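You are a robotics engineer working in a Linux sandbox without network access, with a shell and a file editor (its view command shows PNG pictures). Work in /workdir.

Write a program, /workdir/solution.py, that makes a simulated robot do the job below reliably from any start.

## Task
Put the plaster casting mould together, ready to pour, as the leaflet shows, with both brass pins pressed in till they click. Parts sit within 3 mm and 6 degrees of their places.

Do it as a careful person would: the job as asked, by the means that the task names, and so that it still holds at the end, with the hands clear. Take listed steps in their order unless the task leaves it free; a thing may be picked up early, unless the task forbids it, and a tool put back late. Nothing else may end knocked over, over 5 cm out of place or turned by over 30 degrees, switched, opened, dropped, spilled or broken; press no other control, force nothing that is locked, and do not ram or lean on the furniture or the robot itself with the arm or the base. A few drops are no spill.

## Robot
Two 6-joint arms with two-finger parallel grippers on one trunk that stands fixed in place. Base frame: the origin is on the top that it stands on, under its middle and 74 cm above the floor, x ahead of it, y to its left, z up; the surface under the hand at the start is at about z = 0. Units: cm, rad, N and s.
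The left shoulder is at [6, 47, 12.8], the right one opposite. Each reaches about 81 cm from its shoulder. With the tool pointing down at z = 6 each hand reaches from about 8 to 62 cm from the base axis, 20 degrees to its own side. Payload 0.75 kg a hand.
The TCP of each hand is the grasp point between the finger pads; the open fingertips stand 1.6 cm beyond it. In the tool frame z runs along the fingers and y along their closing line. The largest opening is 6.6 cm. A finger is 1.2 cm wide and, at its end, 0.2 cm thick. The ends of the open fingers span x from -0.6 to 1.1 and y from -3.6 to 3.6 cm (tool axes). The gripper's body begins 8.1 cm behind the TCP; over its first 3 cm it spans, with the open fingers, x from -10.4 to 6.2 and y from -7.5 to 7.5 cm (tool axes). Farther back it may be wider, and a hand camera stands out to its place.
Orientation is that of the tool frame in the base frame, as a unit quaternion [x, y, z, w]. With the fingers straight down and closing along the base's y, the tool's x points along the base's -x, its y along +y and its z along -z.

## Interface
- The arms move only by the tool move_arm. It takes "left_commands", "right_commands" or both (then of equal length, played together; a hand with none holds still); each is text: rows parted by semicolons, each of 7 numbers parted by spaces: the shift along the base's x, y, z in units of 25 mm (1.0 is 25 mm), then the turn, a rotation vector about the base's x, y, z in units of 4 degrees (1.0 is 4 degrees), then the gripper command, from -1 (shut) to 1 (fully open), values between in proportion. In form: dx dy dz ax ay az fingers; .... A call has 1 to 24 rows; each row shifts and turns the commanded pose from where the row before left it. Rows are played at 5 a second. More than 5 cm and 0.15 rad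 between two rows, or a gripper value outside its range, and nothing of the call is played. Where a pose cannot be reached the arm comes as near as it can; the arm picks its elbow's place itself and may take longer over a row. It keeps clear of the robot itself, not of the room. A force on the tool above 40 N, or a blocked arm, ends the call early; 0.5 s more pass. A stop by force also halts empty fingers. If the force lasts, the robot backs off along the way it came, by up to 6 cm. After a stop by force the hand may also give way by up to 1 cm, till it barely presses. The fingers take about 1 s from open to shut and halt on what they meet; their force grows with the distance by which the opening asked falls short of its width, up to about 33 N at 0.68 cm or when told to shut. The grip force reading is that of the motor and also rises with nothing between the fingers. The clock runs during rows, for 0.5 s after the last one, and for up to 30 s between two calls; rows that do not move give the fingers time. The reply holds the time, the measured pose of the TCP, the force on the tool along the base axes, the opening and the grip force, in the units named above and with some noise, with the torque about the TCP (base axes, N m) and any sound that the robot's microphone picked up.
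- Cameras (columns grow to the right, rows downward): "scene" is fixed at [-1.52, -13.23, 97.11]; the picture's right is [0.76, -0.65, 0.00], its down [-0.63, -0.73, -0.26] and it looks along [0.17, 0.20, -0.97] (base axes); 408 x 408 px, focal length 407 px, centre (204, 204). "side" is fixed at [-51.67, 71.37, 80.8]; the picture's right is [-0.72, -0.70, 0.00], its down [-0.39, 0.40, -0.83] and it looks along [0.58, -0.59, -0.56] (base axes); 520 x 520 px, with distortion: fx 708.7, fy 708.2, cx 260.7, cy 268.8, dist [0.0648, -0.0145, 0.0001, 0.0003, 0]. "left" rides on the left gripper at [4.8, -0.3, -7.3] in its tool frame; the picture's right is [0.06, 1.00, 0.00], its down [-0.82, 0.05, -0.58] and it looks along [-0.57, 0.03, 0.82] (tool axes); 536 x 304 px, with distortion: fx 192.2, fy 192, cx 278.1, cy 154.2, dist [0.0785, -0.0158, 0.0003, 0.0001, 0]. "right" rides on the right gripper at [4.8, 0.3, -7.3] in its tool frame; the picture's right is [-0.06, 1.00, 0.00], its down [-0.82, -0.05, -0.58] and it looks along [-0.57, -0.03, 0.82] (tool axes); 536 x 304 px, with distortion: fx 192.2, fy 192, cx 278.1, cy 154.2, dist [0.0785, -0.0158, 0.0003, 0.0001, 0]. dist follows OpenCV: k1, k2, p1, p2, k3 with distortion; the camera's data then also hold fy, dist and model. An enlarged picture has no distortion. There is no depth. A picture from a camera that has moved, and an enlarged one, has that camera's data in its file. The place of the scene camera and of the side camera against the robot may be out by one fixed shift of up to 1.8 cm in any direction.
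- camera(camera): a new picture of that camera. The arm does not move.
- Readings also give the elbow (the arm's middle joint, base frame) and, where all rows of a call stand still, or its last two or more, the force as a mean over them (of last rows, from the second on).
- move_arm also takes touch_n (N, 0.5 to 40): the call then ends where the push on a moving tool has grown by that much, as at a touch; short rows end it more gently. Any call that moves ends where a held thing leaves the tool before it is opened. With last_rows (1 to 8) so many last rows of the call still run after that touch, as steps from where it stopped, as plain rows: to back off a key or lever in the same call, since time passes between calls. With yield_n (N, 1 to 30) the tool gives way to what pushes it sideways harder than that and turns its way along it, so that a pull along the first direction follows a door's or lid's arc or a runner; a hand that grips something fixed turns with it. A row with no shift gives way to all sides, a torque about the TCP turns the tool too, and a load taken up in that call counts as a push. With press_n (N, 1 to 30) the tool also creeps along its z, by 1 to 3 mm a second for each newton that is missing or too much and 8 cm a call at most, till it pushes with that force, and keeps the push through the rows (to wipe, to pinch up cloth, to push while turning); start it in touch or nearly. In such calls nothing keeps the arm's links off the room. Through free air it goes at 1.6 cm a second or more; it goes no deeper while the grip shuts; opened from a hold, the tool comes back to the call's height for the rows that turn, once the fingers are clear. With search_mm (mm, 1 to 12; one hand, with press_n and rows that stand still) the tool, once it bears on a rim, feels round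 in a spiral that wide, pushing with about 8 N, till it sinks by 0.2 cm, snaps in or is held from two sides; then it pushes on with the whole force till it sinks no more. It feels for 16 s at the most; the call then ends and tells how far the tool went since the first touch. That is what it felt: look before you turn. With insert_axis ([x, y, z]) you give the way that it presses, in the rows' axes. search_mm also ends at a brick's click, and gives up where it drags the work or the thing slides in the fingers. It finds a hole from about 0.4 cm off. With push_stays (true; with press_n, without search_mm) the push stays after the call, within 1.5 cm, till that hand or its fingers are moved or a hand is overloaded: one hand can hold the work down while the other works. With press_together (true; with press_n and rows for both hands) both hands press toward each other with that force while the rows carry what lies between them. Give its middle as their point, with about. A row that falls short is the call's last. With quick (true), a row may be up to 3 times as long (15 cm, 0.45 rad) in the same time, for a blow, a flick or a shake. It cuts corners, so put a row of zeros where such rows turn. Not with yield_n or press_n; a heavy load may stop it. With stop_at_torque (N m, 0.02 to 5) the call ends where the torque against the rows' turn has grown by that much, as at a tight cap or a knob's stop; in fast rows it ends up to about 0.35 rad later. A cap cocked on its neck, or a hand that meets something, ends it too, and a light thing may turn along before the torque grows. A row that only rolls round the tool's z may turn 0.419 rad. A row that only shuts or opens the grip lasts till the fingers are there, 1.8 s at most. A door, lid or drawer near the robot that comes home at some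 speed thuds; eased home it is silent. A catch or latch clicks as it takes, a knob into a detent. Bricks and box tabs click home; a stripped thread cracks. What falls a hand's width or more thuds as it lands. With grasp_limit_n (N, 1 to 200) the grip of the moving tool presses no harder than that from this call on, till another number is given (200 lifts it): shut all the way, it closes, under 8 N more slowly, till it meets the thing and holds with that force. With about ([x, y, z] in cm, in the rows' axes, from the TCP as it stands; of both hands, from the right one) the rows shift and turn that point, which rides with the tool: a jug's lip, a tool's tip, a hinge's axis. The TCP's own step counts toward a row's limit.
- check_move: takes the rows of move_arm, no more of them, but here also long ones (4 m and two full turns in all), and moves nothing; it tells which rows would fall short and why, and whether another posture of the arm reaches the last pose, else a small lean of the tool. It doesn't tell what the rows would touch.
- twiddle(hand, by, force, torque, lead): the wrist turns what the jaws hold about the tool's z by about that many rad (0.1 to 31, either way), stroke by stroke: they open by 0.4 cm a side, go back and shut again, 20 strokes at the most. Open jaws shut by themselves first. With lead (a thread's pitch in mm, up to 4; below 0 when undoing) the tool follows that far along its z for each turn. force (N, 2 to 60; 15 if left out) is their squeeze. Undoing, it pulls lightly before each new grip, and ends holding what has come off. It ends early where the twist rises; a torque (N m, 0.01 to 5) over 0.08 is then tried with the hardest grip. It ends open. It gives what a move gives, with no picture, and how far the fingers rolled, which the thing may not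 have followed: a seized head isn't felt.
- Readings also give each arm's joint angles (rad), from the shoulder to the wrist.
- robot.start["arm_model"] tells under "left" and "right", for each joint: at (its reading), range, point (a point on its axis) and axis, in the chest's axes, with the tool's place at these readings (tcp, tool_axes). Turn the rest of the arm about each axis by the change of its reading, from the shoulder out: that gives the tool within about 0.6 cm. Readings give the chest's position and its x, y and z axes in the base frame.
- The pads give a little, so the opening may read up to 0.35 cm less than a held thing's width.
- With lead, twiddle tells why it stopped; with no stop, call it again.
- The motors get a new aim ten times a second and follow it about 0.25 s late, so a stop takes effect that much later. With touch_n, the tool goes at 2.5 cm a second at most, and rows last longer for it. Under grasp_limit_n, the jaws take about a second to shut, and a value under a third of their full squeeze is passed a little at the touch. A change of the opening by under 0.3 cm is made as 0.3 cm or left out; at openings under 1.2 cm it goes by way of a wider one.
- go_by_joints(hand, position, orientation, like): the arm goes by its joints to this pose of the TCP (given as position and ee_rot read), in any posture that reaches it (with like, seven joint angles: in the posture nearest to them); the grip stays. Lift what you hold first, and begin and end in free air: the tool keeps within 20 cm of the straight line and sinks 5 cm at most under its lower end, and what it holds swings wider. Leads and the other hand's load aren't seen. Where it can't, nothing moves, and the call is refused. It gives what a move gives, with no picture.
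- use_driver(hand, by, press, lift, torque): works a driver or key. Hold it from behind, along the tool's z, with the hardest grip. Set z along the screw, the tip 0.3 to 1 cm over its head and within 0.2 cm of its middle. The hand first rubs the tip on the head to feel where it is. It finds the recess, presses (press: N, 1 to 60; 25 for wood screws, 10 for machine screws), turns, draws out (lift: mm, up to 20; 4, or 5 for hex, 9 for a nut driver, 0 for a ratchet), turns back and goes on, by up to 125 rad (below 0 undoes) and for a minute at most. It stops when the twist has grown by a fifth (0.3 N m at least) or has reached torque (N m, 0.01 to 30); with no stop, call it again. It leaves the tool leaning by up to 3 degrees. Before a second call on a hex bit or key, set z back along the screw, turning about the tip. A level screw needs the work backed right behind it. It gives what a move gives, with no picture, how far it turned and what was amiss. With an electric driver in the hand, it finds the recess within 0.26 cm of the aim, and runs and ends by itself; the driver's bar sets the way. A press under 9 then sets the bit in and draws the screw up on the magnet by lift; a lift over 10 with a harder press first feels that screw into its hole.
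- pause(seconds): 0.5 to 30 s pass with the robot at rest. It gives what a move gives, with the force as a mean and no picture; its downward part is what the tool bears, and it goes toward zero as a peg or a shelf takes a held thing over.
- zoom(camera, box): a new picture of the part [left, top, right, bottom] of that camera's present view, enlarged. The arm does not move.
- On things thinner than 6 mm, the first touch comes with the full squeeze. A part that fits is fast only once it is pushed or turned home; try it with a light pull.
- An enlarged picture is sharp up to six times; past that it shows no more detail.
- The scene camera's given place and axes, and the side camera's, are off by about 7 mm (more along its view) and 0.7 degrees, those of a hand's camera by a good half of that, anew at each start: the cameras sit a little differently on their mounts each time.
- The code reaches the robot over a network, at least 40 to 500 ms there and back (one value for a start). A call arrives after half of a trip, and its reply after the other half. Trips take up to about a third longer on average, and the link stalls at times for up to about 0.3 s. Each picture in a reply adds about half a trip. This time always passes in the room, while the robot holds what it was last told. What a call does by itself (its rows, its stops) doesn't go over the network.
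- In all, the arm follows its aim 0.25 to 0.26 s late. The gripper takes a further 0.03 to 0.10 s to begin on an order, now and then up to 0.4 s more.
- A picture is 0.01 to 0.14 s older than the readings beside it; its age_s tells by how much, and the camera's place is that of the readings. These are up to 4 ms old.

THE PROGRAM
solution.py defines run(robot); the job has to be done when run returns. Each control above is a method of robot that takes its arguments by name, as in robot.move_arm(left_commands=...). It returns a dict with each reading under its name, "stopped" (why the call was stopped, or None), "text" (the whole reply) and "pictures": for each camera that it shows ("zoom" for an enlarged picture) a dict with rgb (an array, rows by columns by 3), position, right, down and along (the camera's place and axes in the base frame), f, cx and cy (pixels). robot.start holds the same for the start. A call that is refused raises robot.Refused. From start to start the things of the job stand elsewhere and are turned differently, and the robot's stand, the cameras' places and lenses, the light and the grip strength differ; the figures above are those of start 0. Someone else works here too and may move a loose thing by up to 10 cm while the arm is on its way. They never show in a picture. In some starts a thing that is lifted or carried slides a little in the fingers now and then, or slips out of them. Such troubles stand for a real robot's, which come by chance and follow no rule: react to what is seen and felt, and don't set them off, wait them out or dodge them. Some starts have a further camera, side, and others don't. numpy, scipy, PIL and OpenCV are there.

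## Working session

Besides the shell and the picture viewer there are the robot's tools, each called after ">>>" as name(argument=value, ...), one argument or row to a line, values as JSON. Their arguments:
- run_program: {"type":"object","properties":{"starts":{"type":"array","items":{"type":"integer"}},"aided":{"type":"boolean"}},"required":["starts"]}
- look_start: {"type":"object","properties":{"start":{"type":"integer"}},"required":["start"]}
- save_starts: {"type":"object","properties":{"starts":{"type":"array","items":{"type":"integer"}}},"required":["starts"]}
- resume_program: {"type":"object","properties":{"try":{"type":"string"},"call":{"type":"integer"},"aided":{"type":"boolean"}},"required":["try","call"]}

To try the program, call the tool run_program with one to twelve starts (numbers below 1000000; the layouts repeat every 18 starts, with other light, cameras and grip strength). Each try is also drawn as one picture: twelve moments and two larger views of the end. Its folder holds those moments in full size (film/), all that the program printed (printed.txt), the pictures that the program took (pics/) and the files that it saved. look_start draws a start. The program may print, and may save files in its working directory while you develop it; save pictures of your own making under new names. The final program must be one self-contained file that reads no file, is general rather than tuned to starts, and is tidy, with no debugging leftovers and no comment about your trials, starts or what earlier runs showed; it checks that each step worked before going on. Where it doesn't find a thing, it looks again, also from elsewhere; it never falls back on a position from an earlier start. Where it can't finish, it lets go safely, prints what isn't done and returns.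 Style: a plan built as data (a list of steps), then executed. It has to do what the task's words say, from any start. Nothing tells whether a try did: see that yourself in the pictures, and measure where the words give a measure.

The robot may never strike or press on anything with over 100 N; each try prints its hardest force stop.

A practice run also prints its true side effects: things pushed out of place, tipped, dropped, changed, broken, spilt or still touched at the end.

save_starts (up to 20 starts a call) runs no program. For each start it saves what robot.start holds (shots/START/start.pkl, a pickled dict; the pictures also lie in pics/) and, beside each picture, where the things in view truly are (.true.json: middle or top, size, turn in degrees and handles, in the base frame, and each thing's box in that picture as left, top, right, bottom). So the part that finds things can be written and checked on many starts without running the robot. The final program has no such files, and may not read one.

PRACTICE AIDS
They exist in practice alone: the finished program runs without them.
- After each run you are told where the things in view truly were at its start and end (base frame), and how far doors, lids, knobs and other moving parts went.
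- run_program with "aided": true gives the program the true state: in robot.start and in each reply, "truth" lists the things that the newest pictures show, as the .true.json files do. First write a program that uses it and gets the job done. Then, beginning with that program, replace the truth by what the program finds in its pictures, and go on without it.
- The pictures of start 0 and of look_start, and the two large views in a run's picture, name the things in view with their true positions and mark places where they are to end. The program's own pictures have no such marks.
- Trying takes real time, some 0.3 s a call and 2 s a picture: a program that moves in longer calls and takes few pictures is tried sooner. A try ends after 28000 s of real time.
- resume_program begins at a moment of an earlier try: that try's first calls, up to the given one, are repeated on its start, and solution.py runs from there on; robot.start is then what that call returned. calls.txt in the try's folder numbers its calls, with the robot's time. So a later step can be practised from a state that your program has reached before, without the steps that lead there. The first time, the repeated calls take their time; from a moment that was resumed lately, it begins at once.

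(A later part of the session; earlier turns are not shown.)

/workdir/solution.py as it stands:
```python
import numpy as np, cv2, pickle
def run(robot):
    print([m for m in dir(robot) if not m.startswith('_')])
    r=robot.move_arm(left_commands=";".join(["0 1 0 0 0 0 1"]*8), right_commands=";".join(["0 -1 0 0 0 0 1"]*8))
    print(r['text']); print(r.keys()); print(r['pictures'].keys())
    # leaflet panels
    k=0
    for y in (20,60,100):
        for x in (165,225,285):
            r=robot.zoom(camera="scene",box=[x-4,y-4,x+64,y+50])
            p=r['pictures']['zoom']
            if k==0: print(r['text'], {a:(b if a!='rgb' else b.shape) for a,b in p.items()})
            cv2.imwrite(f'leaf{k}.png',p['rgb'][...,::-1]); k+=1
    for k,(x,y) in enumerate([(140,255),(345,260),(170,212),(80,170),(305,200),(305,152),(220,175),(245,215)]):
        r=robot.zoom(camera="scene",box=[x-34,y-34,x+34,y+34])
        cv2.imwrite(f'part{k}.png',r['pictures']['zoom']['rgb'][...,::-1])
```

```bash
cd /workdir; ls runs/002_start7 runs/002_start7/pics; cat runs/002_start7/calls.txt; python3 -c "
import cv2,numpy as np
d='runs/002_start7/'
ims=[cv2.imread(d+f'leaf{i}.png') for i in range(9)]
print(ims[0].shape)
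cv2.imwrite('w/leaf.png',np.vstack([np.hstack(ims[3*k:3*k+3]) for k in range(3)]))
ims=[cv2.imread(d+f'part{i}.png') for i in range(8)]
cv2.imwrite('w/part.png',np.vstack([np.hstack(ims[4*k:4*k+4]) for k in range(2)]))
"
```

```text
runs/002_start7:
calls.txt
film
film.png
leaf0.png
leaf1.png
leaf2.png
leaf3.png
leaf4.png
leaf5.png
leaf6.png
leaf7.png
leaf8.png
part0.png
part1.png
part2.png
part3.png
part4.png
part5.png
part6.png
part7.png
pics
printed.txt
solution.py

runs/002_start7/pics:
000_left.json
000_left.png
000_right.json
000_right.png
000_scene.json
000_scene.png
000_side.json
000_side.png
002_zoom.json
002_zoom.png
003_zoom.json
003_zoom.png
004_zoom.json
004_zoom.png
005_zoom.json
005_zoom.png
006_zoom.json
006_zoom.png
007_zoom.json
007_zoom.png
008_zoom.json
008_zoom.png
009_zoom.json
009_zoom.png
010_zoom.json
010_zoom.png
012_zoom.json
012_zoom.png
013_zoom.json
013_zoom.png
014_zoom.json
014_zoom.png
015_zoom.json
015_zoom.png
016_zoom.json
016_zoom.png
017_zoom.json
017_zoom.png
018_zoom.json
018_zoom.png
019_zoom.json
019_zoom.png
1 2.3 s move_arm
2 2.5 s zoom
3 2.9 s zoom
4 3.2 s zoom
5 3.6 s zoom
6 3.9 s zoom
7 4.3 s zoom
8 4.6 s zoom
9 5.0 s zoom
10 5.3 s zoom
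11 5.6 s zoom
12 6.0 s zoom
13 6.3 s zoom
14 6.7 s zoom
15 7.0 s zoom
16 7.3 s zoom
17 7.7 s zoom
18 8.0 s zoom
(408, 408, 3)
```

View /workdir/w/leaf.png

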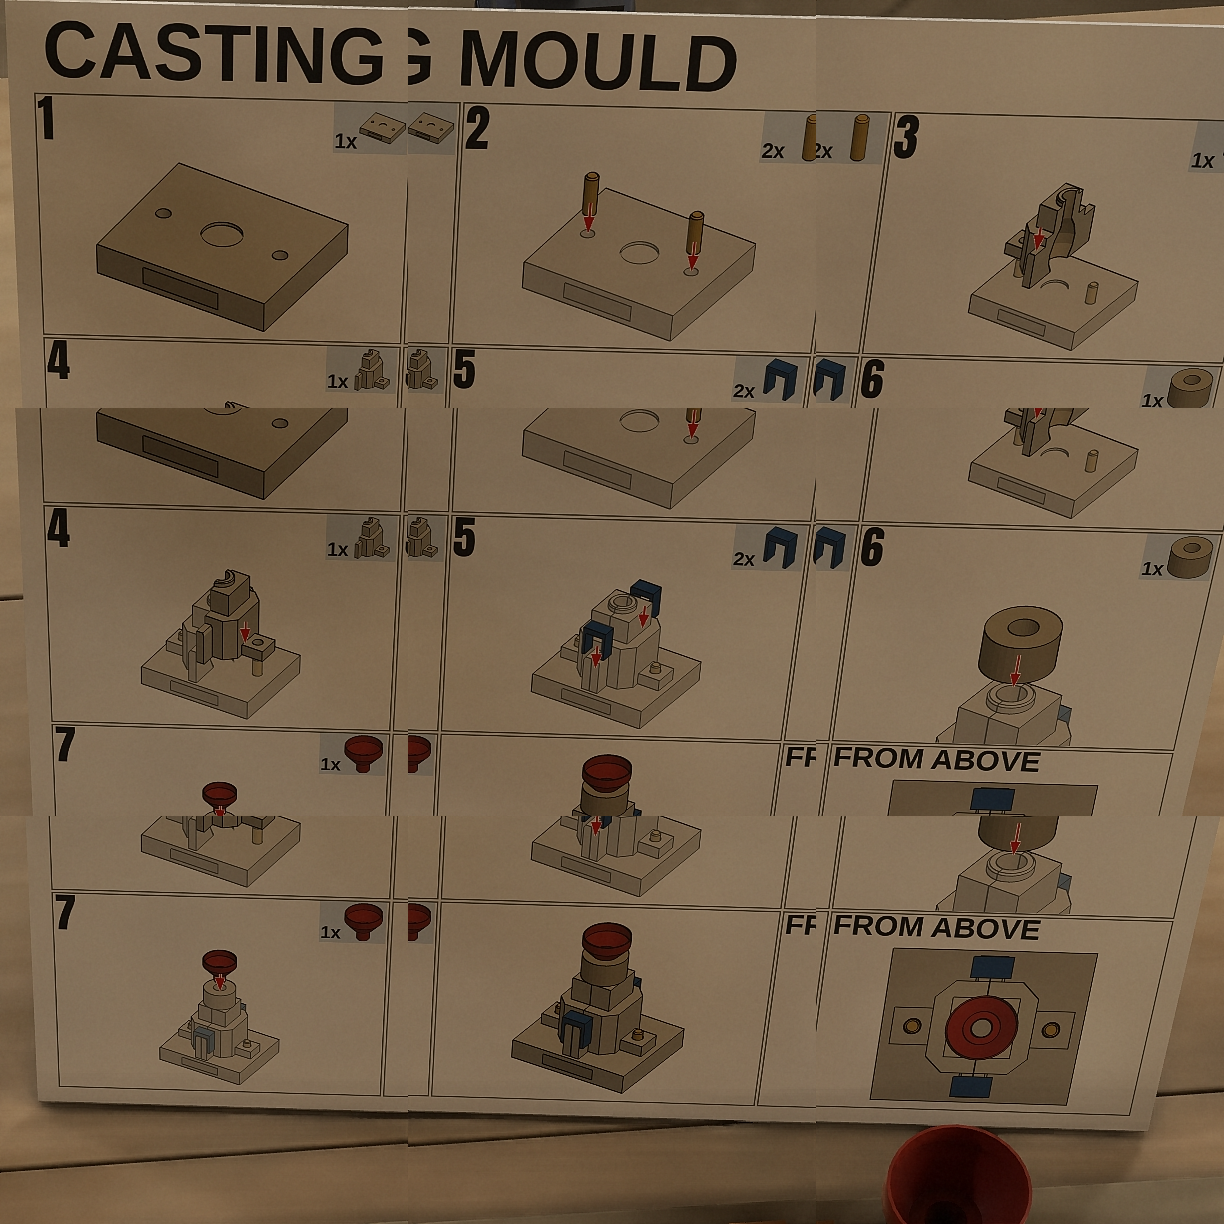

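View /workdir/w/part.png

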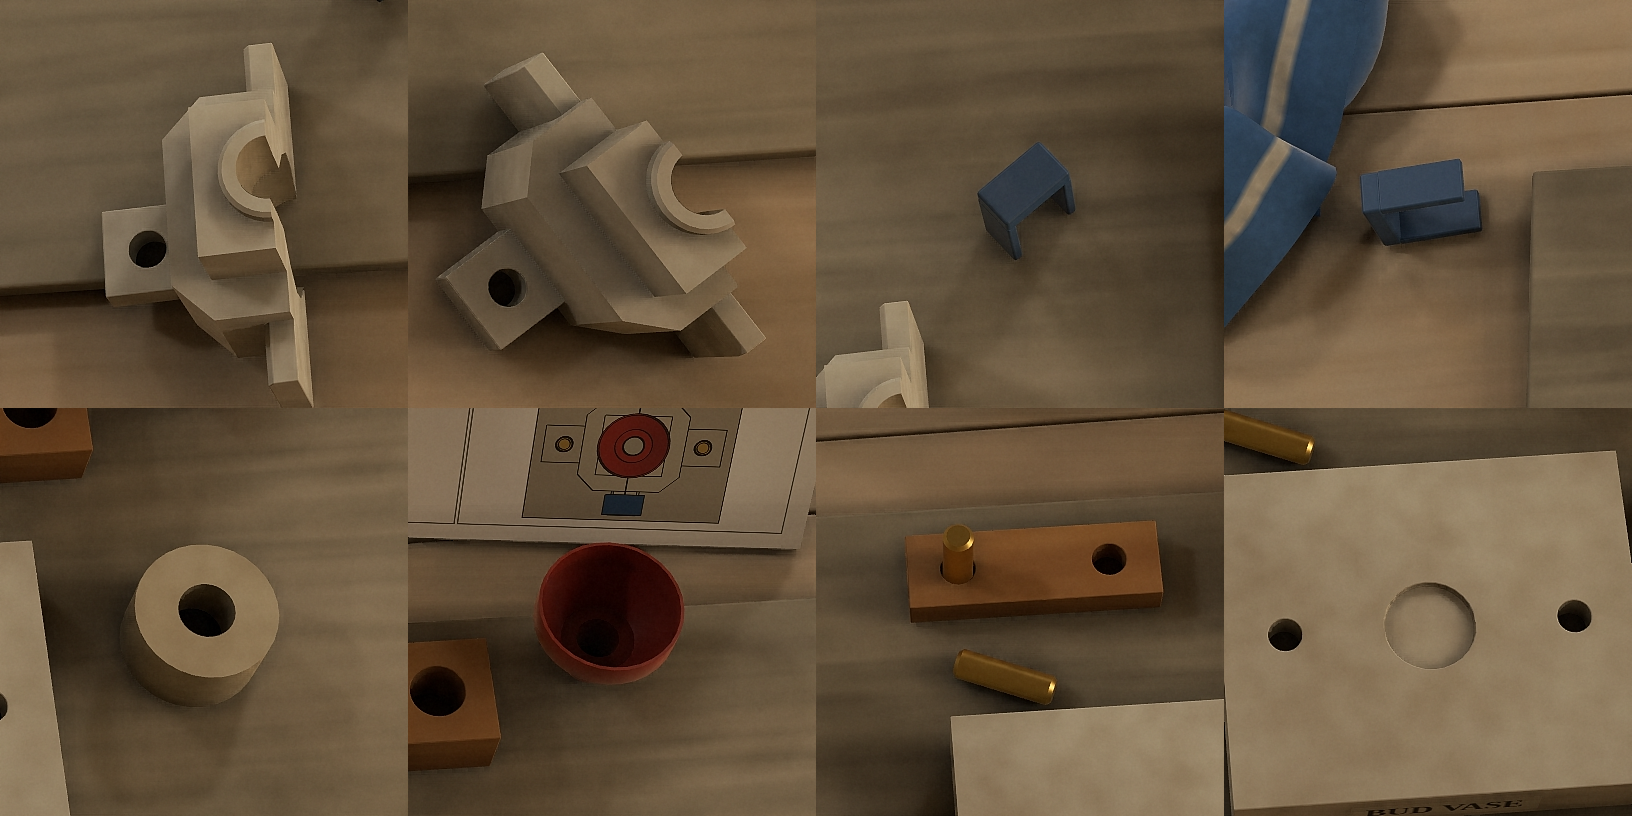

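```bash
cd /workdir
cat > kin.py <<'EOF'
import numpy as np
from scipy.spatial.transform import Rotation as Ro
def rx(a): c,s=np.cos(a),np.sin(a); return np.array([[1,0,0],[0,c,-s],[0,s,c]])
def ry(a): c,s=np.cos(a),np.sin(a); return np.array([[c,0,s],[0,1,0],[-s,0,c]])
def rz(a): c,s=np.cos(a),np.sin(a); return np.array([[c,-s,0],[s,c,0],[0,0,1]])
def T(R=np.eye(3),p=(0,0,0)):
    M=np.eye(4); M[:3,:3]=R; M[:3,3]=p; return M
SG={'left':-1,'right':1}
def fk(hand,q,frames=False):
    s=SG[hand]
    A=T(rz(s*q[0]),(6,-47*s,12.8)); B=A@T(ry(q[1])); C=B@T(ry(q[2]),(5.955,0,30)); D=C@T(rz(s*q[3]),(0,0,20)); E=D@T(ry(q[4]),(0,0,10)); F=E@T(rz(s*q[5]),(0,0,20))
    return [A,B,C,D,E,F] if frames else F
def ik(hand,M):
    s=SG[hand]; w=M[:3,3]-20*M[:3,2]-np.array([6,-47*s,12.8])
    az=np.arctan2(w[1],w[0]); r=np.hypot(w[0],w[1]); d=np.hypot(r,w[2]); L1=np.hypot(5.955,30); o=np.arctan2(5.955,30)
    c=(d*d-L1*L1-900)/(2*L1*30)
    if abs(c)>1: return None
    b=np.arccos(c); a=np.arctan2(r,w[2])-np.arctan2(30*np.sin(b),L1+30*np.cos(b))
    q2=a-o; q3=b+o
    W=(rz(az)@ry(q2+q3)).T@M[:3,:3]
    return np.array([s*az,q2,q3,s*np.arctan2(W[1,2],W[0,2]),np.arccos(W[2,2]),s*np.arctan2(W[2,1],-W[2,0])])
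def q6(r,h): return np.array(r[h+'_joint angles'])[[0,1,3,4,5,6]]
def pose(r,h): return T(Ro.from_quat(r[h+'_ee_rot']).as_matrix(),r[h+'_position'])
if __name__=='__main__':
    import pickle
    np.set_printoptions(precision=3,suppress=True,linewidth=160)
    for i in range(0,18,2):
        d=pickle.load(open(f'shots/{i}/start.pkl','rb'))
        for h in SG:
            q=q6(d,h); F=fk(h,q); P=pose(d,h)
            p=d['pictures'][h]; C=T(np.c_[p['right'],p['down'],p['along']],p['position']); X=np.linalg.inv(F)@C
            print(i,h[0],P[:3,3],F[:3,3]-P[:3,3],np.degrees(Ro.from_matrix(F[:3,:3]@P[:3,:3].T).as_rotvec()),np.abs(ik(h,P)-q).max().round(4),X[:3,3],p['f'],p['rgb'].shape)
EOF
python3 kin.py
```

```text
0 l [29.1 20.2 28.2] [ 0.005  0.017 -0.033] [ 0.038  0.041 -0.115] 0.0024 [ 4.738 -0.217 -7.368] 192.2 (304, 536, 3)
0 r [35.01 -4.25 22.74] [-0.022  0.034 -0.04 ] [ 0.094 -0.017  0.012] 0.0087 [ 4.721  0.345 -7.323] 192.2 (304, 536, 3)
2 l [31.14 16.77 27.67] [0.003 0.001 0.028] [-0.179  0.075  0.035] 0.0031 [ 4.759 -0.373 -7.304] 192.2 (304, 536, 3)
2 r [33.9  -9.35 22.85] [-0.004 -0.022 -0.046] [0.072 0.059 0.077] 0.0042 [ 4.922  0.276 -7.239] 192.2 (304, 536, 3)
4 l [31.7  27.42 30.82] [ 0.003  0.    -0.006] [-0.015  0.084 -0.114] 0.0024 [ 4.726 -0.363 -7.368] 192.2 (304, 536, 3)
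4 r [28.08 -6.14 27.09] [-0.016  0.013  0.035] [0.172 0.084 0.095] 0.0028 [ 4.695  0.218 -7.246] 192.2 (304, 536, 3)
6 l [38.63 63.12 24.62] [-0.02  -0.019 -0.066] [ 0.012  0.048 -0.044] 0.003 [ 4.76  -0.22  -7.369] 192.2 (304, 536, 3)
6 r [ 31.64 -27.36  31.04] [ 0.032 -0.01  -0.03 ] [-0.074  0.015  0.027] 0.0011 [ 4.795  0.353 -7.318] 192.2 (304, 536, 3)
8 l [29.21 20.08 31.  ] [ 0.002  0.016 -0.029] [ 0.04  -0.006 -0.024] 0.0015 [ 4.749 -0.334 -7.39 ] 192.2 (304, 536, 3)
8 r [28.28 -4.94 25.28] [ 0.025 -0.04  -0.033] [-0.034  0.072  0.092] 0.0025 [ 4.739  0.284 -7.288] 192.2 (304, 536, 3)
10 l [30.99 16.99 23.03] [-0.022 -0.01  -0.041] [ 0.02   0.038 -0.063] 0.0011 [ 4.694 -0.236 -7.387] 192.2 (304, 536, 3)
10 r [ 33.57 -10.78  25.45] [-0.031  0.01   0.005] [ 0.171 -0.002 -0.03 ] 0.004 [ 4.494  0.338 -6.978] 192.2 (304, 536, 3)
12 l [38.01 33.51 27.5 ] [-0.014  0.005  0.006] [-0.012 -0.032 -0.096] 0.0016 [ 4.824 -0.296 -7.323] 192.2 (304, 536, 3)
12 r [28.57 -2.67 22.84] [-0.047  0.006 -0.006] [0.068 0.051 0.089] 0.0036 [ 4.784  0.307 -7.303] 192.2 (304, 536, 3)
14 l [34.59  6.68 22.79] [-0.058 -0.004 -0.005] [-0.008  0.011 -0.057] 0.0034 [ 4.625 -0.231 -7.356] 192.2 (304, 536, 3)
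14 r [ 33.23 -29.69  28.06] [ 0.01   0.005 -0.02 ] [-0.04   0.084  0.077] 0.0015 [ 4.696  0.307 -7.272] 192.2 (304, 536, 3)
16 l [31.3  16.4  22.93] [ 0.005 -0.01  -0.027] [-0.088 -0.018  0.   ] 0.0025 [ 4.694 -0.266 -7.358] 192.2 (304, 536, 3)
16 r [ 33.59 -10.64  25.79] [-0.069 -0.003 -0.008] [ 0.078  0.065 -0.028] 0.0044 [ 4.65   0.246 -7.293] 192.2 (304, 536, 3)
```

>>> save_starts(
  starts=[18,19,24,25,27,34,36,42,43,52,100,101],
)

```text
shots/18: start.pkl, pics/000_scene.true.json, pics/000_right.true.json, pics/000_left.true.json, pics/000_side.true.json
shots/19: start.pkl, pics/000_scene.true.json, pics/000_right.true.json, pics/000_left.true.json, pics/000_side.true.json
shots/24: start.pkl, pics/000_scene.true.json, pics/000_right.true.json, pics/000_left.true.json, pics/000_side.true.json
shots/25: start.pkl, pics/000_scene.true.json, pics/000_right.true.json, pics/000_left.true.json, pics/000_side.true.json
shots/27: start.pkl, pics/000_scene.true.json, pics/000_right.true.json, pics/000_left.true.json, pics/000_side.true.json
shots/34: start.pkl, pics/000_scene.true.json, pics/000_right.true.json, pics/000_left.true.json, pics/000_side.true.json
shots/36: start.pkl, pics/000_scene.true.json, pics/000_right.true.json, pics/000_left.true.json, pics/000_side.true.json
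shots/42: start.pkl, pics/000_scene.true.json, pics/000_right.true.json, pics/000_left.true.json, pics/000_side.true.json
shots/43: start.pkl, pics/000_scene.true.json, pics/000_right.true.json, pics/000_left.true.json, pics/000_side.true.json
shots/52: start.pkl, pics/000_scene.true.json, pics/000_right.true.json, pics/000_left.true.json, pics/000_side.true.json
shots/100: start.pkl, pics/000_scene.true.json, pics/000_right.true.json, pics/000_left.true.json, pics/000_side.true.json
shots/101: start.pkl, pics/000_scene.true.json, pics/000_right.true.json, pics/000_left.true.json, pics/000_side.true.json
```

```bash
cd /workdir; python3 -c "
import cv2,numpy as np,json,pickle
S=[18,19,24,25,27,34,36,42,43,52,100,101]
ims=[cv2.imread(f'shots/{i}/pics/000_scene.png') for i in S]
print([i.shape for i in ims])
cv2.imwrite('w/m0.png',np.vstack([np.hstack(ims[4*k:4*k+4]) for k in range(3)]))
for i in S+list(range(18)):
    d=pickle.load(open(f'shots/{i}/start.pkl','rb')); p=d['pictures']
    print(i,list(p.keys())[3:],p['scene']['position'],p['scene']['f'],'dist' in p['scene'],p['side']['position'] if 'side' in p else '', d['arm_model']['left']['point'][1], d['chest position'])
for i in (0,18,36):
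    T=json.load(open(f'shots/{i}/pics/000_scene.true.json'))['things']
    print([t['centre'] for t in T])
"
```

```text
[(408, 408, 3), (408, 408, 3), (408, 408, 3), (408, 408, 3), (408, 408, 3), (408, 408, 3), (408, 408, 3), (408, 408, 3), (408, 408, 3), (408, 408, 3), (408, 408, 3), (408, 408, 3)]
18 ['side'] [-1.51  8.84 97.78] 399.7 False [-31.78  61.2   42.1 ] [6.0, 47.0, 0.0] [0.01, -0.01, 12.81]
19 ['side'] [-11.34 -29.13  96.39] 468.9 False [-53.27  67.77 146.82] [6.0, 47.0, 0.0] [-0.0, -0.0, 12.81]
24 ['side'] [ 94.62  15.08 113.74] 307.1 False [100.51 -65.93 127.09] [6.0, 47.0, 0.0] [-0.0, -0.01, 12.79]
25 ['side'] [ 72.21 -28.29  97.41] 422.4 False [78.62 43.15 71.37] [6.0, 47.0, 0.0] [0.0, -0.01, 12.8]
27 ['side'] [105.2   15.46 146.41] 392.2 False [ 129.43 -117.15  115.59] [6.0, 47.0, 0.0] [-0.0, 0.01, 12.8]
34 ['side'] [ -5.43 -14.71  97.59] 431.3 False [-31.41  54.64  62.1 ] [6.0, 47.0, 0.0] [-0.0, -0.02, 12.79]
36 ['side'] [-4.39 -8.46 97.1 ] 446.0 False [57.42 37.28 77.2 ] [6.0, 47.0, 0.0] [0.01, 0.01, 12.81]
42 ['side'] [ 74.81 -31.98  98.46] 450.4 False [84.68 37.68 76.29] [6.0, 47.0, 0.0] [0.01, -0.0, 12.82]
43 ['side'] [ 77.37   5.29 118.78] 298.9 False [103.76  56.74  94.83] [6.0, 47.0, 0.0] [-0.01, 0.01, 12.78]
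52 ['side'] [-2.45 -5.71 99.46] 409.7 False [-16.28  53.36  74.78] [6.0, 47.0, 0.0] [-0.0, -0.02, 12.81]
100 ['side'] [-10.12 -24.18  98.04] 528.0 False [-35.67  44.86  75.42] [6.0, 47.0, 0.0] [0.0, 0.01, 12.8]
101 ['side'] [ -3.82 -14.21 101.82] 487.5 False [-55.84 -67.07  92.86] [6.0, 47.0, 0.0] [-0.01, 0.0, 12.81]
0 ['side'] [ -1.52 -13.23  97.11] 406.7 False [-51.67  71.37  80.8 ] [6.0, 47.0, 0.0] [0.0, -0.0, 12.8]
1 ['side'] [ -6.51 -10.25 101.5 ] 349.0 False [-32.16  41.86  76.7 ] [6.0, 47.0, 0.0] [-0.0, 0.02, 12.8]
2 ['side'] [ -6.47 -20.87  94.64] 411.9 False [-24.13  51.7   67.68] [6.0, 47.0, 0.0] [0.01, -0.01, 12.8]
3 ['side'] [-15.19  -7.86  96.46] 409.9 False [-42.77 -63.76  99.88] [6.0, 47.0, 0.0] [0.0, -0.01, 12.79]
4 ['side'] [-12.56  16.9   98.95] 426.7 False [-37.44 -47.78  64.26] [6.0, 47.0, 0.0] [-0.02, 0.0, 12.8]
5 ['side'] [ 15.95   6.43 102.33] 413.9 False [-32.9   57.32  60.22] [6.0, 47.0, 0.0] [-0.01, 0.01, 12.8]
6 ['side'] [ 87.61  11.73 116.97] 304.7 False [114.32 -80.01 109.03] [6.0, 47.0, 0.0] [0.0, 0.0, 12.8]
7 ['side'] [ 87.07 -17.97  95.65] 437.5 False [107.83 -90.1   92.53] [6.0, 47.0, 0.0] [0.01, 0.01, 12.82]
8 ['side'] [-15.29  14.15  91.96] 451.1 False [ 67.47 -18.11  73.21] [6.0, 47.0, 0.0] [-0.01, -0.01, 12.8]
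9 ['side'] [ 95.16   2.8  149.52] 424.3 False [116.47  74.78 123.78] [6.0, 47.0, 0.0] [0.0, 0.01, 12.8]
10 ['side'] [-26.38  -4.04 133.46] 560.5 False [-57.64 -62.74  96.04] [6.0, 47.0, 0.0] [0.01, -0.02, 12.81]
11 ['side'] [-18.57  18.68  97.66] 407.4 False [-35.57 -57.15  59.77] [6.0, 47.0, 0.0] [-0.01, 0.01, 12.79]
12 ['side'] [-10.55  15.13  97.27] 406.7 False [-47.29  78.13  86.28] [6.0, 47.0, 0.0] [0.0, -0.01, 12.8]
13 ['side'] [-7.47  4.71 96.45] 440.6 False [-26.49 -57.36  58.07] [6.0, 47.0, 0.0] [-0.02, 0.0, 12.8]
14 ['side'] [ 91.64   0.67 127.84] 560.5 False [71.11 58.55 57.56] [6.0, 47.0, 0.0] [-0.01, 0.0, 12.8]
15 ['side'] [102.2    4.1  145.63] 433.5 False [114.82 -48.27  73.98] [6.0, 47.0, 0.0] [-0.0, -0.01, 12.79]
16 ['side'] [-14.09 -10.11  95.87] 393.7 False [-29.81  51.04  67.76] [6.0, 47.0, 0.0] [0.02, -0.01, 12.79]
17 ['side'] [ -0.59  15.14 100.3 ] 508.7 False [-26.86 -77.74  93.97] [6.0, 47.0, 0.0] [0.0, -0.0, 12.81]
[[15.0, -2.5, 2.6], [2.0, -26.5, 5.7], [24.5, 30.1, 3.2], [8.8, 26.5, 6.3], [29.7, 31.4, 3.2], [31.4, -20.7, 2.8], [33.7, -13.1, 1.8], [20.8, -15.5, 1.8], [25.1, -14.4, 1.8], [49.2, 3.8, 13.3], [19.0, -2.5, 1.9], [37.7, 44.1, 1.9]]
[[15.0, -2.5, 2.6], [2.0, -26.5, 5.7], [24.5, 30.1, 3.2], [8.8, 26.5, 6.3], [29.7, 31.4, 3.2], [31.4, -20.7, 2.8], [33.7, -13.1, 1.8], [20.8, -15.6, 1.8], [25.1, -14.4, 1.8], [19.0, -2.5, 1.9], [49.2, 3.8, 13.3], [37.7, 44.1, 1.9]]
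[[15.0, -2.5, 2.6], [2.0, -26.5, 5.7], [24.5, 30.1, 3.2], [8.8, 26.5, 6.3], [29.7, 31.4, 3.2], [31.4, -20.7, 2.8], [33.7, -13.1, 1.8], [20.8, -15.6, 1.8], [25.1, -14.4, 1.8], [19.0, -2.5, 1.9], [49.2, 3.8, 13.3], [37.7, 44.1, 1.9]]
```

View /workdir/w/m0.png

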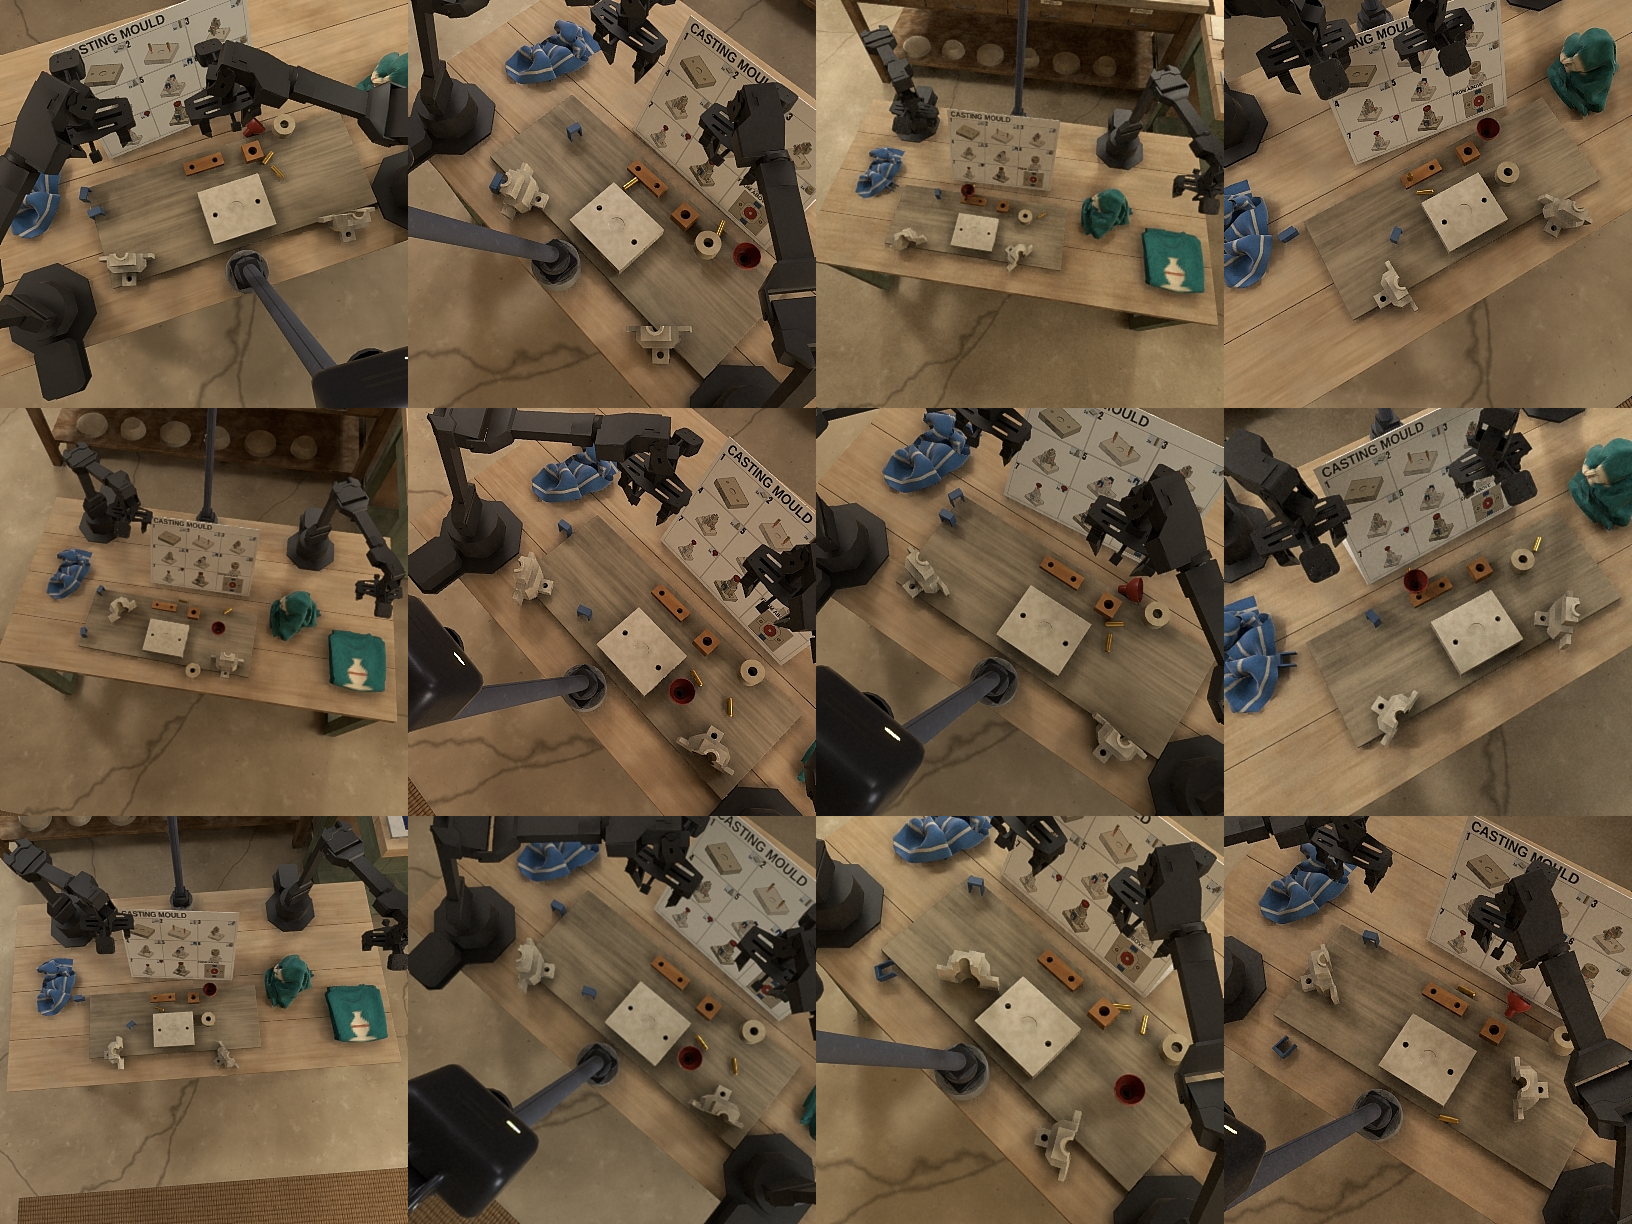

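```bash
cd /workdir; cat > exlib.py <<'EOF'
class Ex:
    def __init__(s,robot):
        s.robot=robot; s.r=robot.start; s.cmd={h:pose(s.r,h) for h in SG}; s.g={h:1.0 for h in SG}; s.log=[]
    def rec(s,tag,r):
        s.r=r; s.log.append((tag,{h:s.cmd[h].copy() for h in SG},r)); return r
    def rows(s,h,Ms,tag='',**kw):
        out=[]; P=s.cmd[h]
        for M in Ms:
            d=(M[:3,3]-P[:3,3])/2.5; a=np.degrees(Ro.from_matrix(M[:3,:3]@P[:3,:3].T).as_rotvec())/4
            out.append(' '.join(f'{v:.5f}' for v in (*d,*a,s.g[h]))); P=M
        s.cmd[h]=P
        return s.rec(tag,s.robot.move_arm(**{h+'_commands':';'.join(out)},**kw))
    def goto(s,h,M,tag='',step=2.5,still=2,**kw):
        P=s.cmd[h]; d=M[:3,3]-P[:3,3]; a=Ro.from_matrix(M[:3,:3]@P[:3,:3].T).as_rotvec()
        n=max(1,int(np.ceil(max(np.linalg.norm(d)/step,np.linalg.norm(a)/0.12))))
        Ms=[T(Ro.from_rotvec(a*k/n).as_matrix()@P[:3,:3],P[:3,3]+d*k/n) for k in range(1,n+1)]+[M]*still
        for k in range(0,len(Ms),24): r=s.rows(h,Ms[k:k+24],tag,**kw)
        return r
    def shot(s,cam,tag='',box=None):
        r=s.robot.camera(camera=cam) if box is None else s.robot.zoom(camera=cam,box=[float(b) for b in box])
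        s.rec(tag,r); return r['pictures'][cam if box is None else 'zoom']
    def save(s):
        import pickle; pickle.dump(s.log,open('log.pkl','wb'))
def tool(p,yaw=0,pitch=0,roll=0):
    return T(rz(np.radians(yaw))@ry(np.radians(180-pitch))@rx(np.radians(roll)),p)
def proj(p,X):
    d=np.asarray(X,float)-p['position']; z=d@p['along']
    return np.stack([p['cx']+p['f']*(d@p['right'])/z,p['cy']+p['f']*(d@p['down'])/z],-1)
EOF
cat > ex1.py <<'EOF'
def run(robot):
    e=Ex(robot); h='right'
    try:
        r=e.goto(h,tool((16,-4,16),40),'home'); print(r['text'])
        M=e.cmd[h].copy()
        for ax in range(3):
            for d in [1]*6+[-1]*12+[1]*6:
                M=M.copy(); M[ax,3]+=0.15*d; e.rows(h,[M],f'ax{ax}')
        print(e.r['text'])
        e.rec('pause',robot.pause(seconds=3)); print(e.r['text'])
        print(robot.check_move(right_commands='0 0 0 0 0 0 1')['text'])
        print(robot.check_move(right_commands='30 0 0 0 0 0 1')['text'])
        rng=np.random.default_rng(0)
        for h,o in (('right','left'),('left','right')):
            s=SG[h]
            e.goto(o,tool((25,30*s,25),0),'park')
            for k in range(22):
                while True:
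                    M=tool((0,0,0),s*rng.uniform(-10,170),rng.uniform(-45,15),rng.uniform(-30,30))
                    c=np.array([15,-2.5,4.])
                    cam=c-M[:3,:3]@np.array([-.3,0,.95])*rng.uniform(20,26)
                    M[:3,3]=cam-M[:3,:3]@np.array([4.8,0,-7.3])
                    q=ik(h,M)
                    if q is not None and abs(q[3])<1.5 and .3<q[4]<2.1 and abs(q[5])<2.8 and M[2,3]>12 and (M[:3,3]-15*M[:3,2])[0]>13: break
                r=e.goto(h,M,'cal')
                if r['stopped']: print(r['text'])
                p=e.shot(h,'calpic')
        e.goto('left',tool((25,30,25),0),'park')
    finally: e.save()
EOF
mk(){ (sed '/^if __name__/,$d' kin.py; cat exlib.py $1) > solution.py; }; mk ex1.py
```

```text
(no output)
```

>>> run_program(
  starts=[3],
)

```text
start 3: the program ran to its end; ended at 194 s after 168 calls; force stops 0; side effects: none; picture: runs/004_start3/film.png
truly, at the start (base frame, cm): mould foot middle [15.0, -2.5, 2.6], turned -90.0 degrees; mould half middle [10.1, -27.1, 6.3], turned -30.0 degrees; seam clamp middle [30.0, 33.5, 2.0], turned -68.0 degrees; mould half middle [14.8, 26.3, 6.3], turned 145.0 degrees; seam clamp middle [28.2, 24.8, 3.2], turned -82.0 degrees; plaster collar middle [33.5, -3.5, 2.4], turned 82.0 degrees; slip funnel middle [29.0, -26.1, 3.6], turned -161.0 degrees; locating pin middle [13.4, -12.6, 1.8], turned 161.0 degrees; locating pin middle [16.0, -16.4, 1.8], turned 175.0 degrees; mould leaflet middle [49.6, 2.7, 13.3], turned -89.0 degrees; mould ware board middle [19.0, -2.5, 1.9], turned -90.0 degrees; blue towel middle [37.7, 44.1, 1.9], its own corners [[43.4, 52.3, 0.1], [48.4, 37.6, 0.2], [38.8, 36.6, 2.9], [26.3, 48.1, 0.1]], 25% lying open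; teal t-shirt middle [31.8, -51.5, 3.5], its own corners (two of the hem, then the upper outer ends) [[23.8, -50.9, 0.2], [31.7, -48.9, 0.1], [33.6, -61.3, 0.1], [25.8, -44.1, 0.3]], the middle of its top edge [41.1, -56.7, 0.2], 18% lying open
truly, at the end (base frame, cm): mould foot middle [15.0, -2.5, 2.6], turned -90.0 degrees; mould half middle [10.1, -27.1, 6.3], turned -30.0 degrees; seam clamp middle [30.0, 33.5, 2.0], turned -68.0 degrees; mould half middle [14.8, 26.3, 6.3], turned 145.0 degrees; seam clamp middle [28.2, 24.8, 3.2], turned -82.0 degrees; plaster collar middle [33.5, -3.5, 2.4], turned 82.0 degrees; slip funnel middle [29.0, -26.1, 3.6], turned -161.0 degrees; locating pin middle [13.4, -12.6, 1.8], turned 161.0 degrees; locating pin middle [16.0, -16.4, 1.8], turned 175.0 degrees; teal t-shirt middle [31.8, -51.5, 3.5], its own corners (two of the hem, then the upper outer ends) [[23.8, -50.9, 0.2], [31.7, -48.9, 0.1], [33.6, -61.3, 0.1], [25.8, -44.1, 0.3]], the middle of its top edge [41.1, -56.7, 0.2], 18% lying open; blue towel middle [37.7, 44.1, 1.9], its own corners [[43.4, 52.3, 0.1], [48.4, 37.6, 0.2], [38.8, 36.6, 2.9], [26.3, 48.1, 0.1]], 25% lying open; mould leaflet middle [49.6, 2.7, 13.3], turned -89.0 degrees; mould ware board middle [19.0, -2.5, 1.9], turned -90.0 degrees
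2.5, 23.0]
left_ee_rot: [0.001, 1.0, 0.006, -0.007]
left_ft_force: [-0.1, 1.1, -0.7]
left_mean force: [-0.53, 0.56, -0.25]
left_torque: [-0.01, -0.03, -0.05]
left_gripper_width: 6.59
left_grip_force: 0.1
left_joint angles: [0.696, 0.089, 0.0, 1.456, 0.0, 1.618, 0.693]
left_elbow: [12.61, 41.49, 42.21]
right_position: [16.06, -4.1, 16.57]
right_ee_rot: [-0.338, 0.941, 0.008, 0.002]
right_ft_force: [-0.3, 0.5, 3.3]
right_mean force: [0.27, 1.49, 2.0]
right_torque: [-0.07, 0.04, -0.05]
right_gripper_width: 6.59
right_grip_force: 0.0
right_joint angles: [1.337, 0.278, 0.0, 1.408, 0.007, 1.44, 0.646]
right_elbow: [9.2, -33.43, 39.99]
right joints allow a turn about the tool's z of: [2.269, -3.665]
chest position: [0.0, -0.01, 12.79]
chest axes: [[1.0, 0.0, 0.0], [0.0, 1.0, 0.0], [0.0, 0.0, 1.0]]
time: 57.6
left_position: [35.3, 22.48, 22.98]
left_ee_rot: [0.001, 1.0, 0.006, -0.008]
left_ft_force: [0.7, 0.4, -0.2]
left_torque: [0.0, 0.02, -0.04]
left_gripper_width: 6.59
left_grip_force: 0.0
left_joint angles: [0.696, 0.089, 0.0, 1.454, 0.0, 1.618, 0.695]
left_elbow: [12.61, 41.49, 42.21]
right_position: [16.74, -4.29, 15.81]
right_ee_rot: [-0.341, 0.94, 0.0, -0.003]
right_ft_force: [-1.2, -6.5, -2.5]
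right_torque: [0.08, -0.03, 0.06]
right_gripper_width: 6.59
right_grip_force: 0.1
right_joint angles: [1.321, 0.293, 0.0, 1.412, 0.005, 1.44, 0.623]
right_elbow: [9.52, -33.09, 39.8]
right joints allow a turn about the tool's z of: [2.443, -3.665]
chest position: [0.0, -0.01, 12.79]
chest axes: [[1.0, 0.0, 0.0], [0.0, 1.0, 0.0], [0.0, 0.0, 1.0]]
time: 61.2
left_position: [35.3, 22.48, 22.98]
left_ee_rot: [0.001, 1.0, 0.006, -0.008]
left_ft_force: [0.5, 0.0, 0.8]
left_mean force: [-0.04, 0.18, 0.0]
left_torque: [0.0, -0.02, 0.03]
left_gripper_width: 6.59
left_grip_force: 0.1
left_joint angles: [0.696, 0.089, 0.0, 1.454, 0.0, 1.618, 0.695]
left_elbow: [12.61, 41.49, 42.21]
right_position: [16.74, -4.26, 15.86]
right_ee_rot: [-0.341, 0.94, 0.001, -0.002]
right_ft_force: [-0.8, -3.9, -1.1]
right_mean force: [-0.78, -3.86, -1.75]
right_torque: [0.07, -0.02, 0.04]
right_gripper_width: 6.59
right_grip_force: 0.0
right_joint angles: [1.321, 0.293, 0.0, 1.41, 0.005, 1.44, 0.623]
right_elbow: [9.52, -33.09, 39.8]
chest position: [0.0, -0.01, 12.79]
chest axes: [[1.0, 0.0, 0.0], [0.0, 1.0, 0.0], [0.0, 0.0, 1.0]]
every row is in reach
right hand would fall short: row 1 (row 1: the arm is stretched; short by 49.7 cm and 0.0 rad; no clear posture reaches the last pose from here)
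```

```bash
cd /workdir; python3 -c "
from kin import *
import pickle,cv2
np.set_printoptions(precision=3,suppress=True,linewidth=200)
L=pickle.load(open('runs/004_start3/log.pkl','rb'))
for i,(tag,cmd,r) in enumerate(L):
    h='right'
    if tag in('home','ax0','ax2','pause') and i%2==0 or (tag=='cal' and i<100):
        print(tag,'%.1f'%r['time'],cmd[h][:3,3].round(2),(pose(r,h)[:3,3]-cmd[h][:3,3]).round(2),(1000*(q6(r,h)-ik(h,cmd[h]))).round(0),r[h+'_ft_force'])
ims=[r['pictures'][list(r['pictures'])[0]]['rgb'][...,::-1] for t,c,r in L if t=='calpic']
cv2.imwrite('w/m0.png',np.vstack([np.hstack(ims[3*k:3*k+3]) for k in (0,1,8)]))
"
```

```text
home 2.8 [16. -4. 16.] [ 0.06 -0.1   0.57] [ -5. -16.   4.   7.  -4.   2.] [-0.3, 0.5, 3.3]
ax0 4.3 [16.3 -4.  16. ] [-0.21 -0.09  0.41] [  1. -15.  10.   7.  -5.   1.] [-1.0, -0.8, 0.5]
ax0 5.8 [16.6 -4.  16. ] [-0.34 -0.17  0.26] [  4. -15.  14.   5.  -6.   3.] [-1.6, -4.2, -1.1]
ax0 7.4 [16.9 -4.  16. ] [-0.28 -0.26  0.19] [  2. -15.  15.   5.  -6.   3.] [-1.7, -5.6, -1.8]
ax0 8.9 [16.6 -4.  16. ] [ 0.03 -0.25  0.17] [ -4. -11.  12.   5.  -4.  -4.] [-1.5, -4.3, -0.8]
ax0 10.4 [16.3 -4.  16. ] [ 0.17 -0.2   0.16] [-8. -8.  8.  5. -3. -6.] [0.7, -1.1, 0.5]
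ax0 11.9 [16. -4. 16.] [ 0.26 -0.09  0.12] [-9. -6.  6.  5. -6. -7.] [0.9, 3.1, 2.5]
ax0 13.4 [15.7 -4.  16. ] [ 0.51 -0.09  0.1 ] [-14.  -3.   3.   5.  -5. -12.] [0.7, 2.5, 1.4]
ax0 14.9 [15.4 -4.  16. ] [ 0.79 -0.14  0.12] [-21.  -1.  -0.   5.  -4. -18.] [1.3, 2.2, 1.0]
ax0 16.4 [15.1 -4.  16. ] [ 1.07 -0.15  0.11] [-27.   1.  -2.   5.  -3. -25.] [1.0, 2.2, 0.8]
ax0 18.0 [15.4 -4.  16. ] [ 0.77 -0.16  0.1 ] [-21.  -1.   2.   5.  -4. -18.] [-0.1, -1.4, -0.5]
ax0 19.5 [15.7 -4.  16. ] [ 0.46 -0.19  0.08] [-14.  -3.   5.   5.  -1. -16.] [-2.5, -4.8, -0.5]
ax0 21.0 [16. -4. 16.] [ 0.49 -0.25  0.08] [-14.  -6.   6.   5.  -2. -16.] [-2.4, -6.2, -1.9]
ax2 40.8 [16.  -4.  16.3] [ 0.72 -0.34  0.02] [-19.  -7.  10.   5.  -4. -21.] [-1.2, -6.9, -2.7]
ax2 42.4 [16.  -4.  16.6] [ 0.74 -0.31  0.01] [-19.  -5.   8.   5.  -4. -21.] [-1.9, -6.6, -2.2]
ax2 43.9 [16.  -4.  16.9] [ 0.72 -0.32 -0.08] [-19.  -4.   9.   5.  -5. -21.] [-1.2, -7.1, -2.8]
ax2 45.4 [16.  -4.  16.6] [ 0.76 -0.16  0.25] [-19.  -5.  -1.   5.   1. -21.] [-1.4, 0.9, 0.8]
ax2 46.9 [16.  -4.  16.3] [ 0.8  -0.02  0.48] [-19.  -5.  -6.   5.   0. -21.] [0.5, 2.7, 2.5]
ax2 48.5 [16. -4. 16.] [ 0.81 -0.01  0.57] [-21.  -6.  -9.   5.   1. -21.] [-0.1, 1.7, 2.0]
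ax2 50.0 [16.  -4.  15.7] [ 0.81 -0.06  0.49] [-21.  -7.  -5.   5.  -2. -21.] [1.0, 1.5, 2.7]
ax2 51.5 [16.  -4.  15.4] [ 0.8  -0.06  0.51] [-21.  -7.  -5.   5.  -1. -21.] [0.2, 2.5, 2.4]
ax2 53.0 [16.  -4.  15.1] [ 0.8  -0.04  0.59] [-21.  -8.  -6.   5.  -1. -21.] [-0.7, 0.9, 2.3]
ax2 54.5 [16.  -4.  15.4] [ 0.8  -0.12  0.19] [-21.  -4.   1.   5.  -4. -21.] [-0.3, -1.3, -0.2]
ax2 56.1 [16.  -4.  15.7] [ 0.75 -0.27 -0.12] [-21.  -2.   9.   5.  -6. -21.] [-1.3, -5.1, -1.6]
ax2 57.6 [16. -4. 16.] [ 0.74 -0.29 -0.19] [-21.  -1.   8.   5.  -4. -21.] [-1.2, -6.5, -2.5]
cal 67.4 [17.51 -7.33 19.1 ] [ 0.73  0.23 -0.19] [-26.  42. -48.  24.  51. -29.] [2.7, 6.7, 1.6]
cal 68.9 [15.78  0.53 17.9 ] [ 1.5  -2.64  0.41] [ -73. -236.  382.   88. -253.    8.] [-1.7, -10.3, -4.1]
cal 69.7 [13.6  -2.49 17.51] [3.69 0.37 0.84] [  -58.   157.  -267.   -46.   248. -2254.] [-3.0, -10.2, -3.6]
cal 72.4 [16.55 -8.48 18.14] [3.47 0.77 0.51] [  -14.    95.  -158.  -133.   110. -2144.] [2.5, 6.6, 1.6]
cal 73.8 [17.56 -5.33 15.45] [3.33 0.24 0.8 ] [  -13.    65.  -140.  -130.   102. -2155.] [-3.1, -7.2, -1.9]
cal 75.8 [17.53 -7.4  20.41] [ 3.33  0.64 -0.12] [  -14.   139.  -207.  -111.   167. -2178.] [0.1, 0.5, -3.4]
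cal 77.5 [16.35 -2.74 21.19] [3.65 0.57 0.86] [  -31.   214.  -387.   -88.   282. -2225.] [-2.7, -9.3, -3.7]
cal 79.9 [14.04 -1.04 15.8 ] [3.75 0.55 0.77] [  -70.   192.  -335.   -13.   282. -2261.] [2.3, 5.3, 2.1]
cal 82.9 [16.58  0.27 17.82] [ 2.59 -0.09 -0.14] [  -33.    18.   -29.   -51.    -5. -1168.] [-1.4, -5.1, -1.0]
cal 86.4 [ 19.45 -10.43  17.9 ] [ 2.42  0.12 -0.29] [  -23.    66.   -92.   -69.    59. -1103.] [4.5, 5.7, 1.1]
cal 87.8 [19.9  -7.96 15.81] [ 2.51 -0.45 -0.03] [  -32.    43.   -75.   -67.    57. -1108.] [-3.7, -5.5, -1.6]
cal 90.9 [14.37 -6.24 19.44] [ 2.55 -0.28 -0.75] [  -64.    79.   -85.     2.   109. -1173.] [-0.2, -2.1, -2.7]
cal 94.5 [19.62 -2.03 18.11] [ 2.41 -0.19 -0.1 ] [  -25.    66.  -116.   -56.    75. -1147.] [-5.5, -11.6, -3.8]
```

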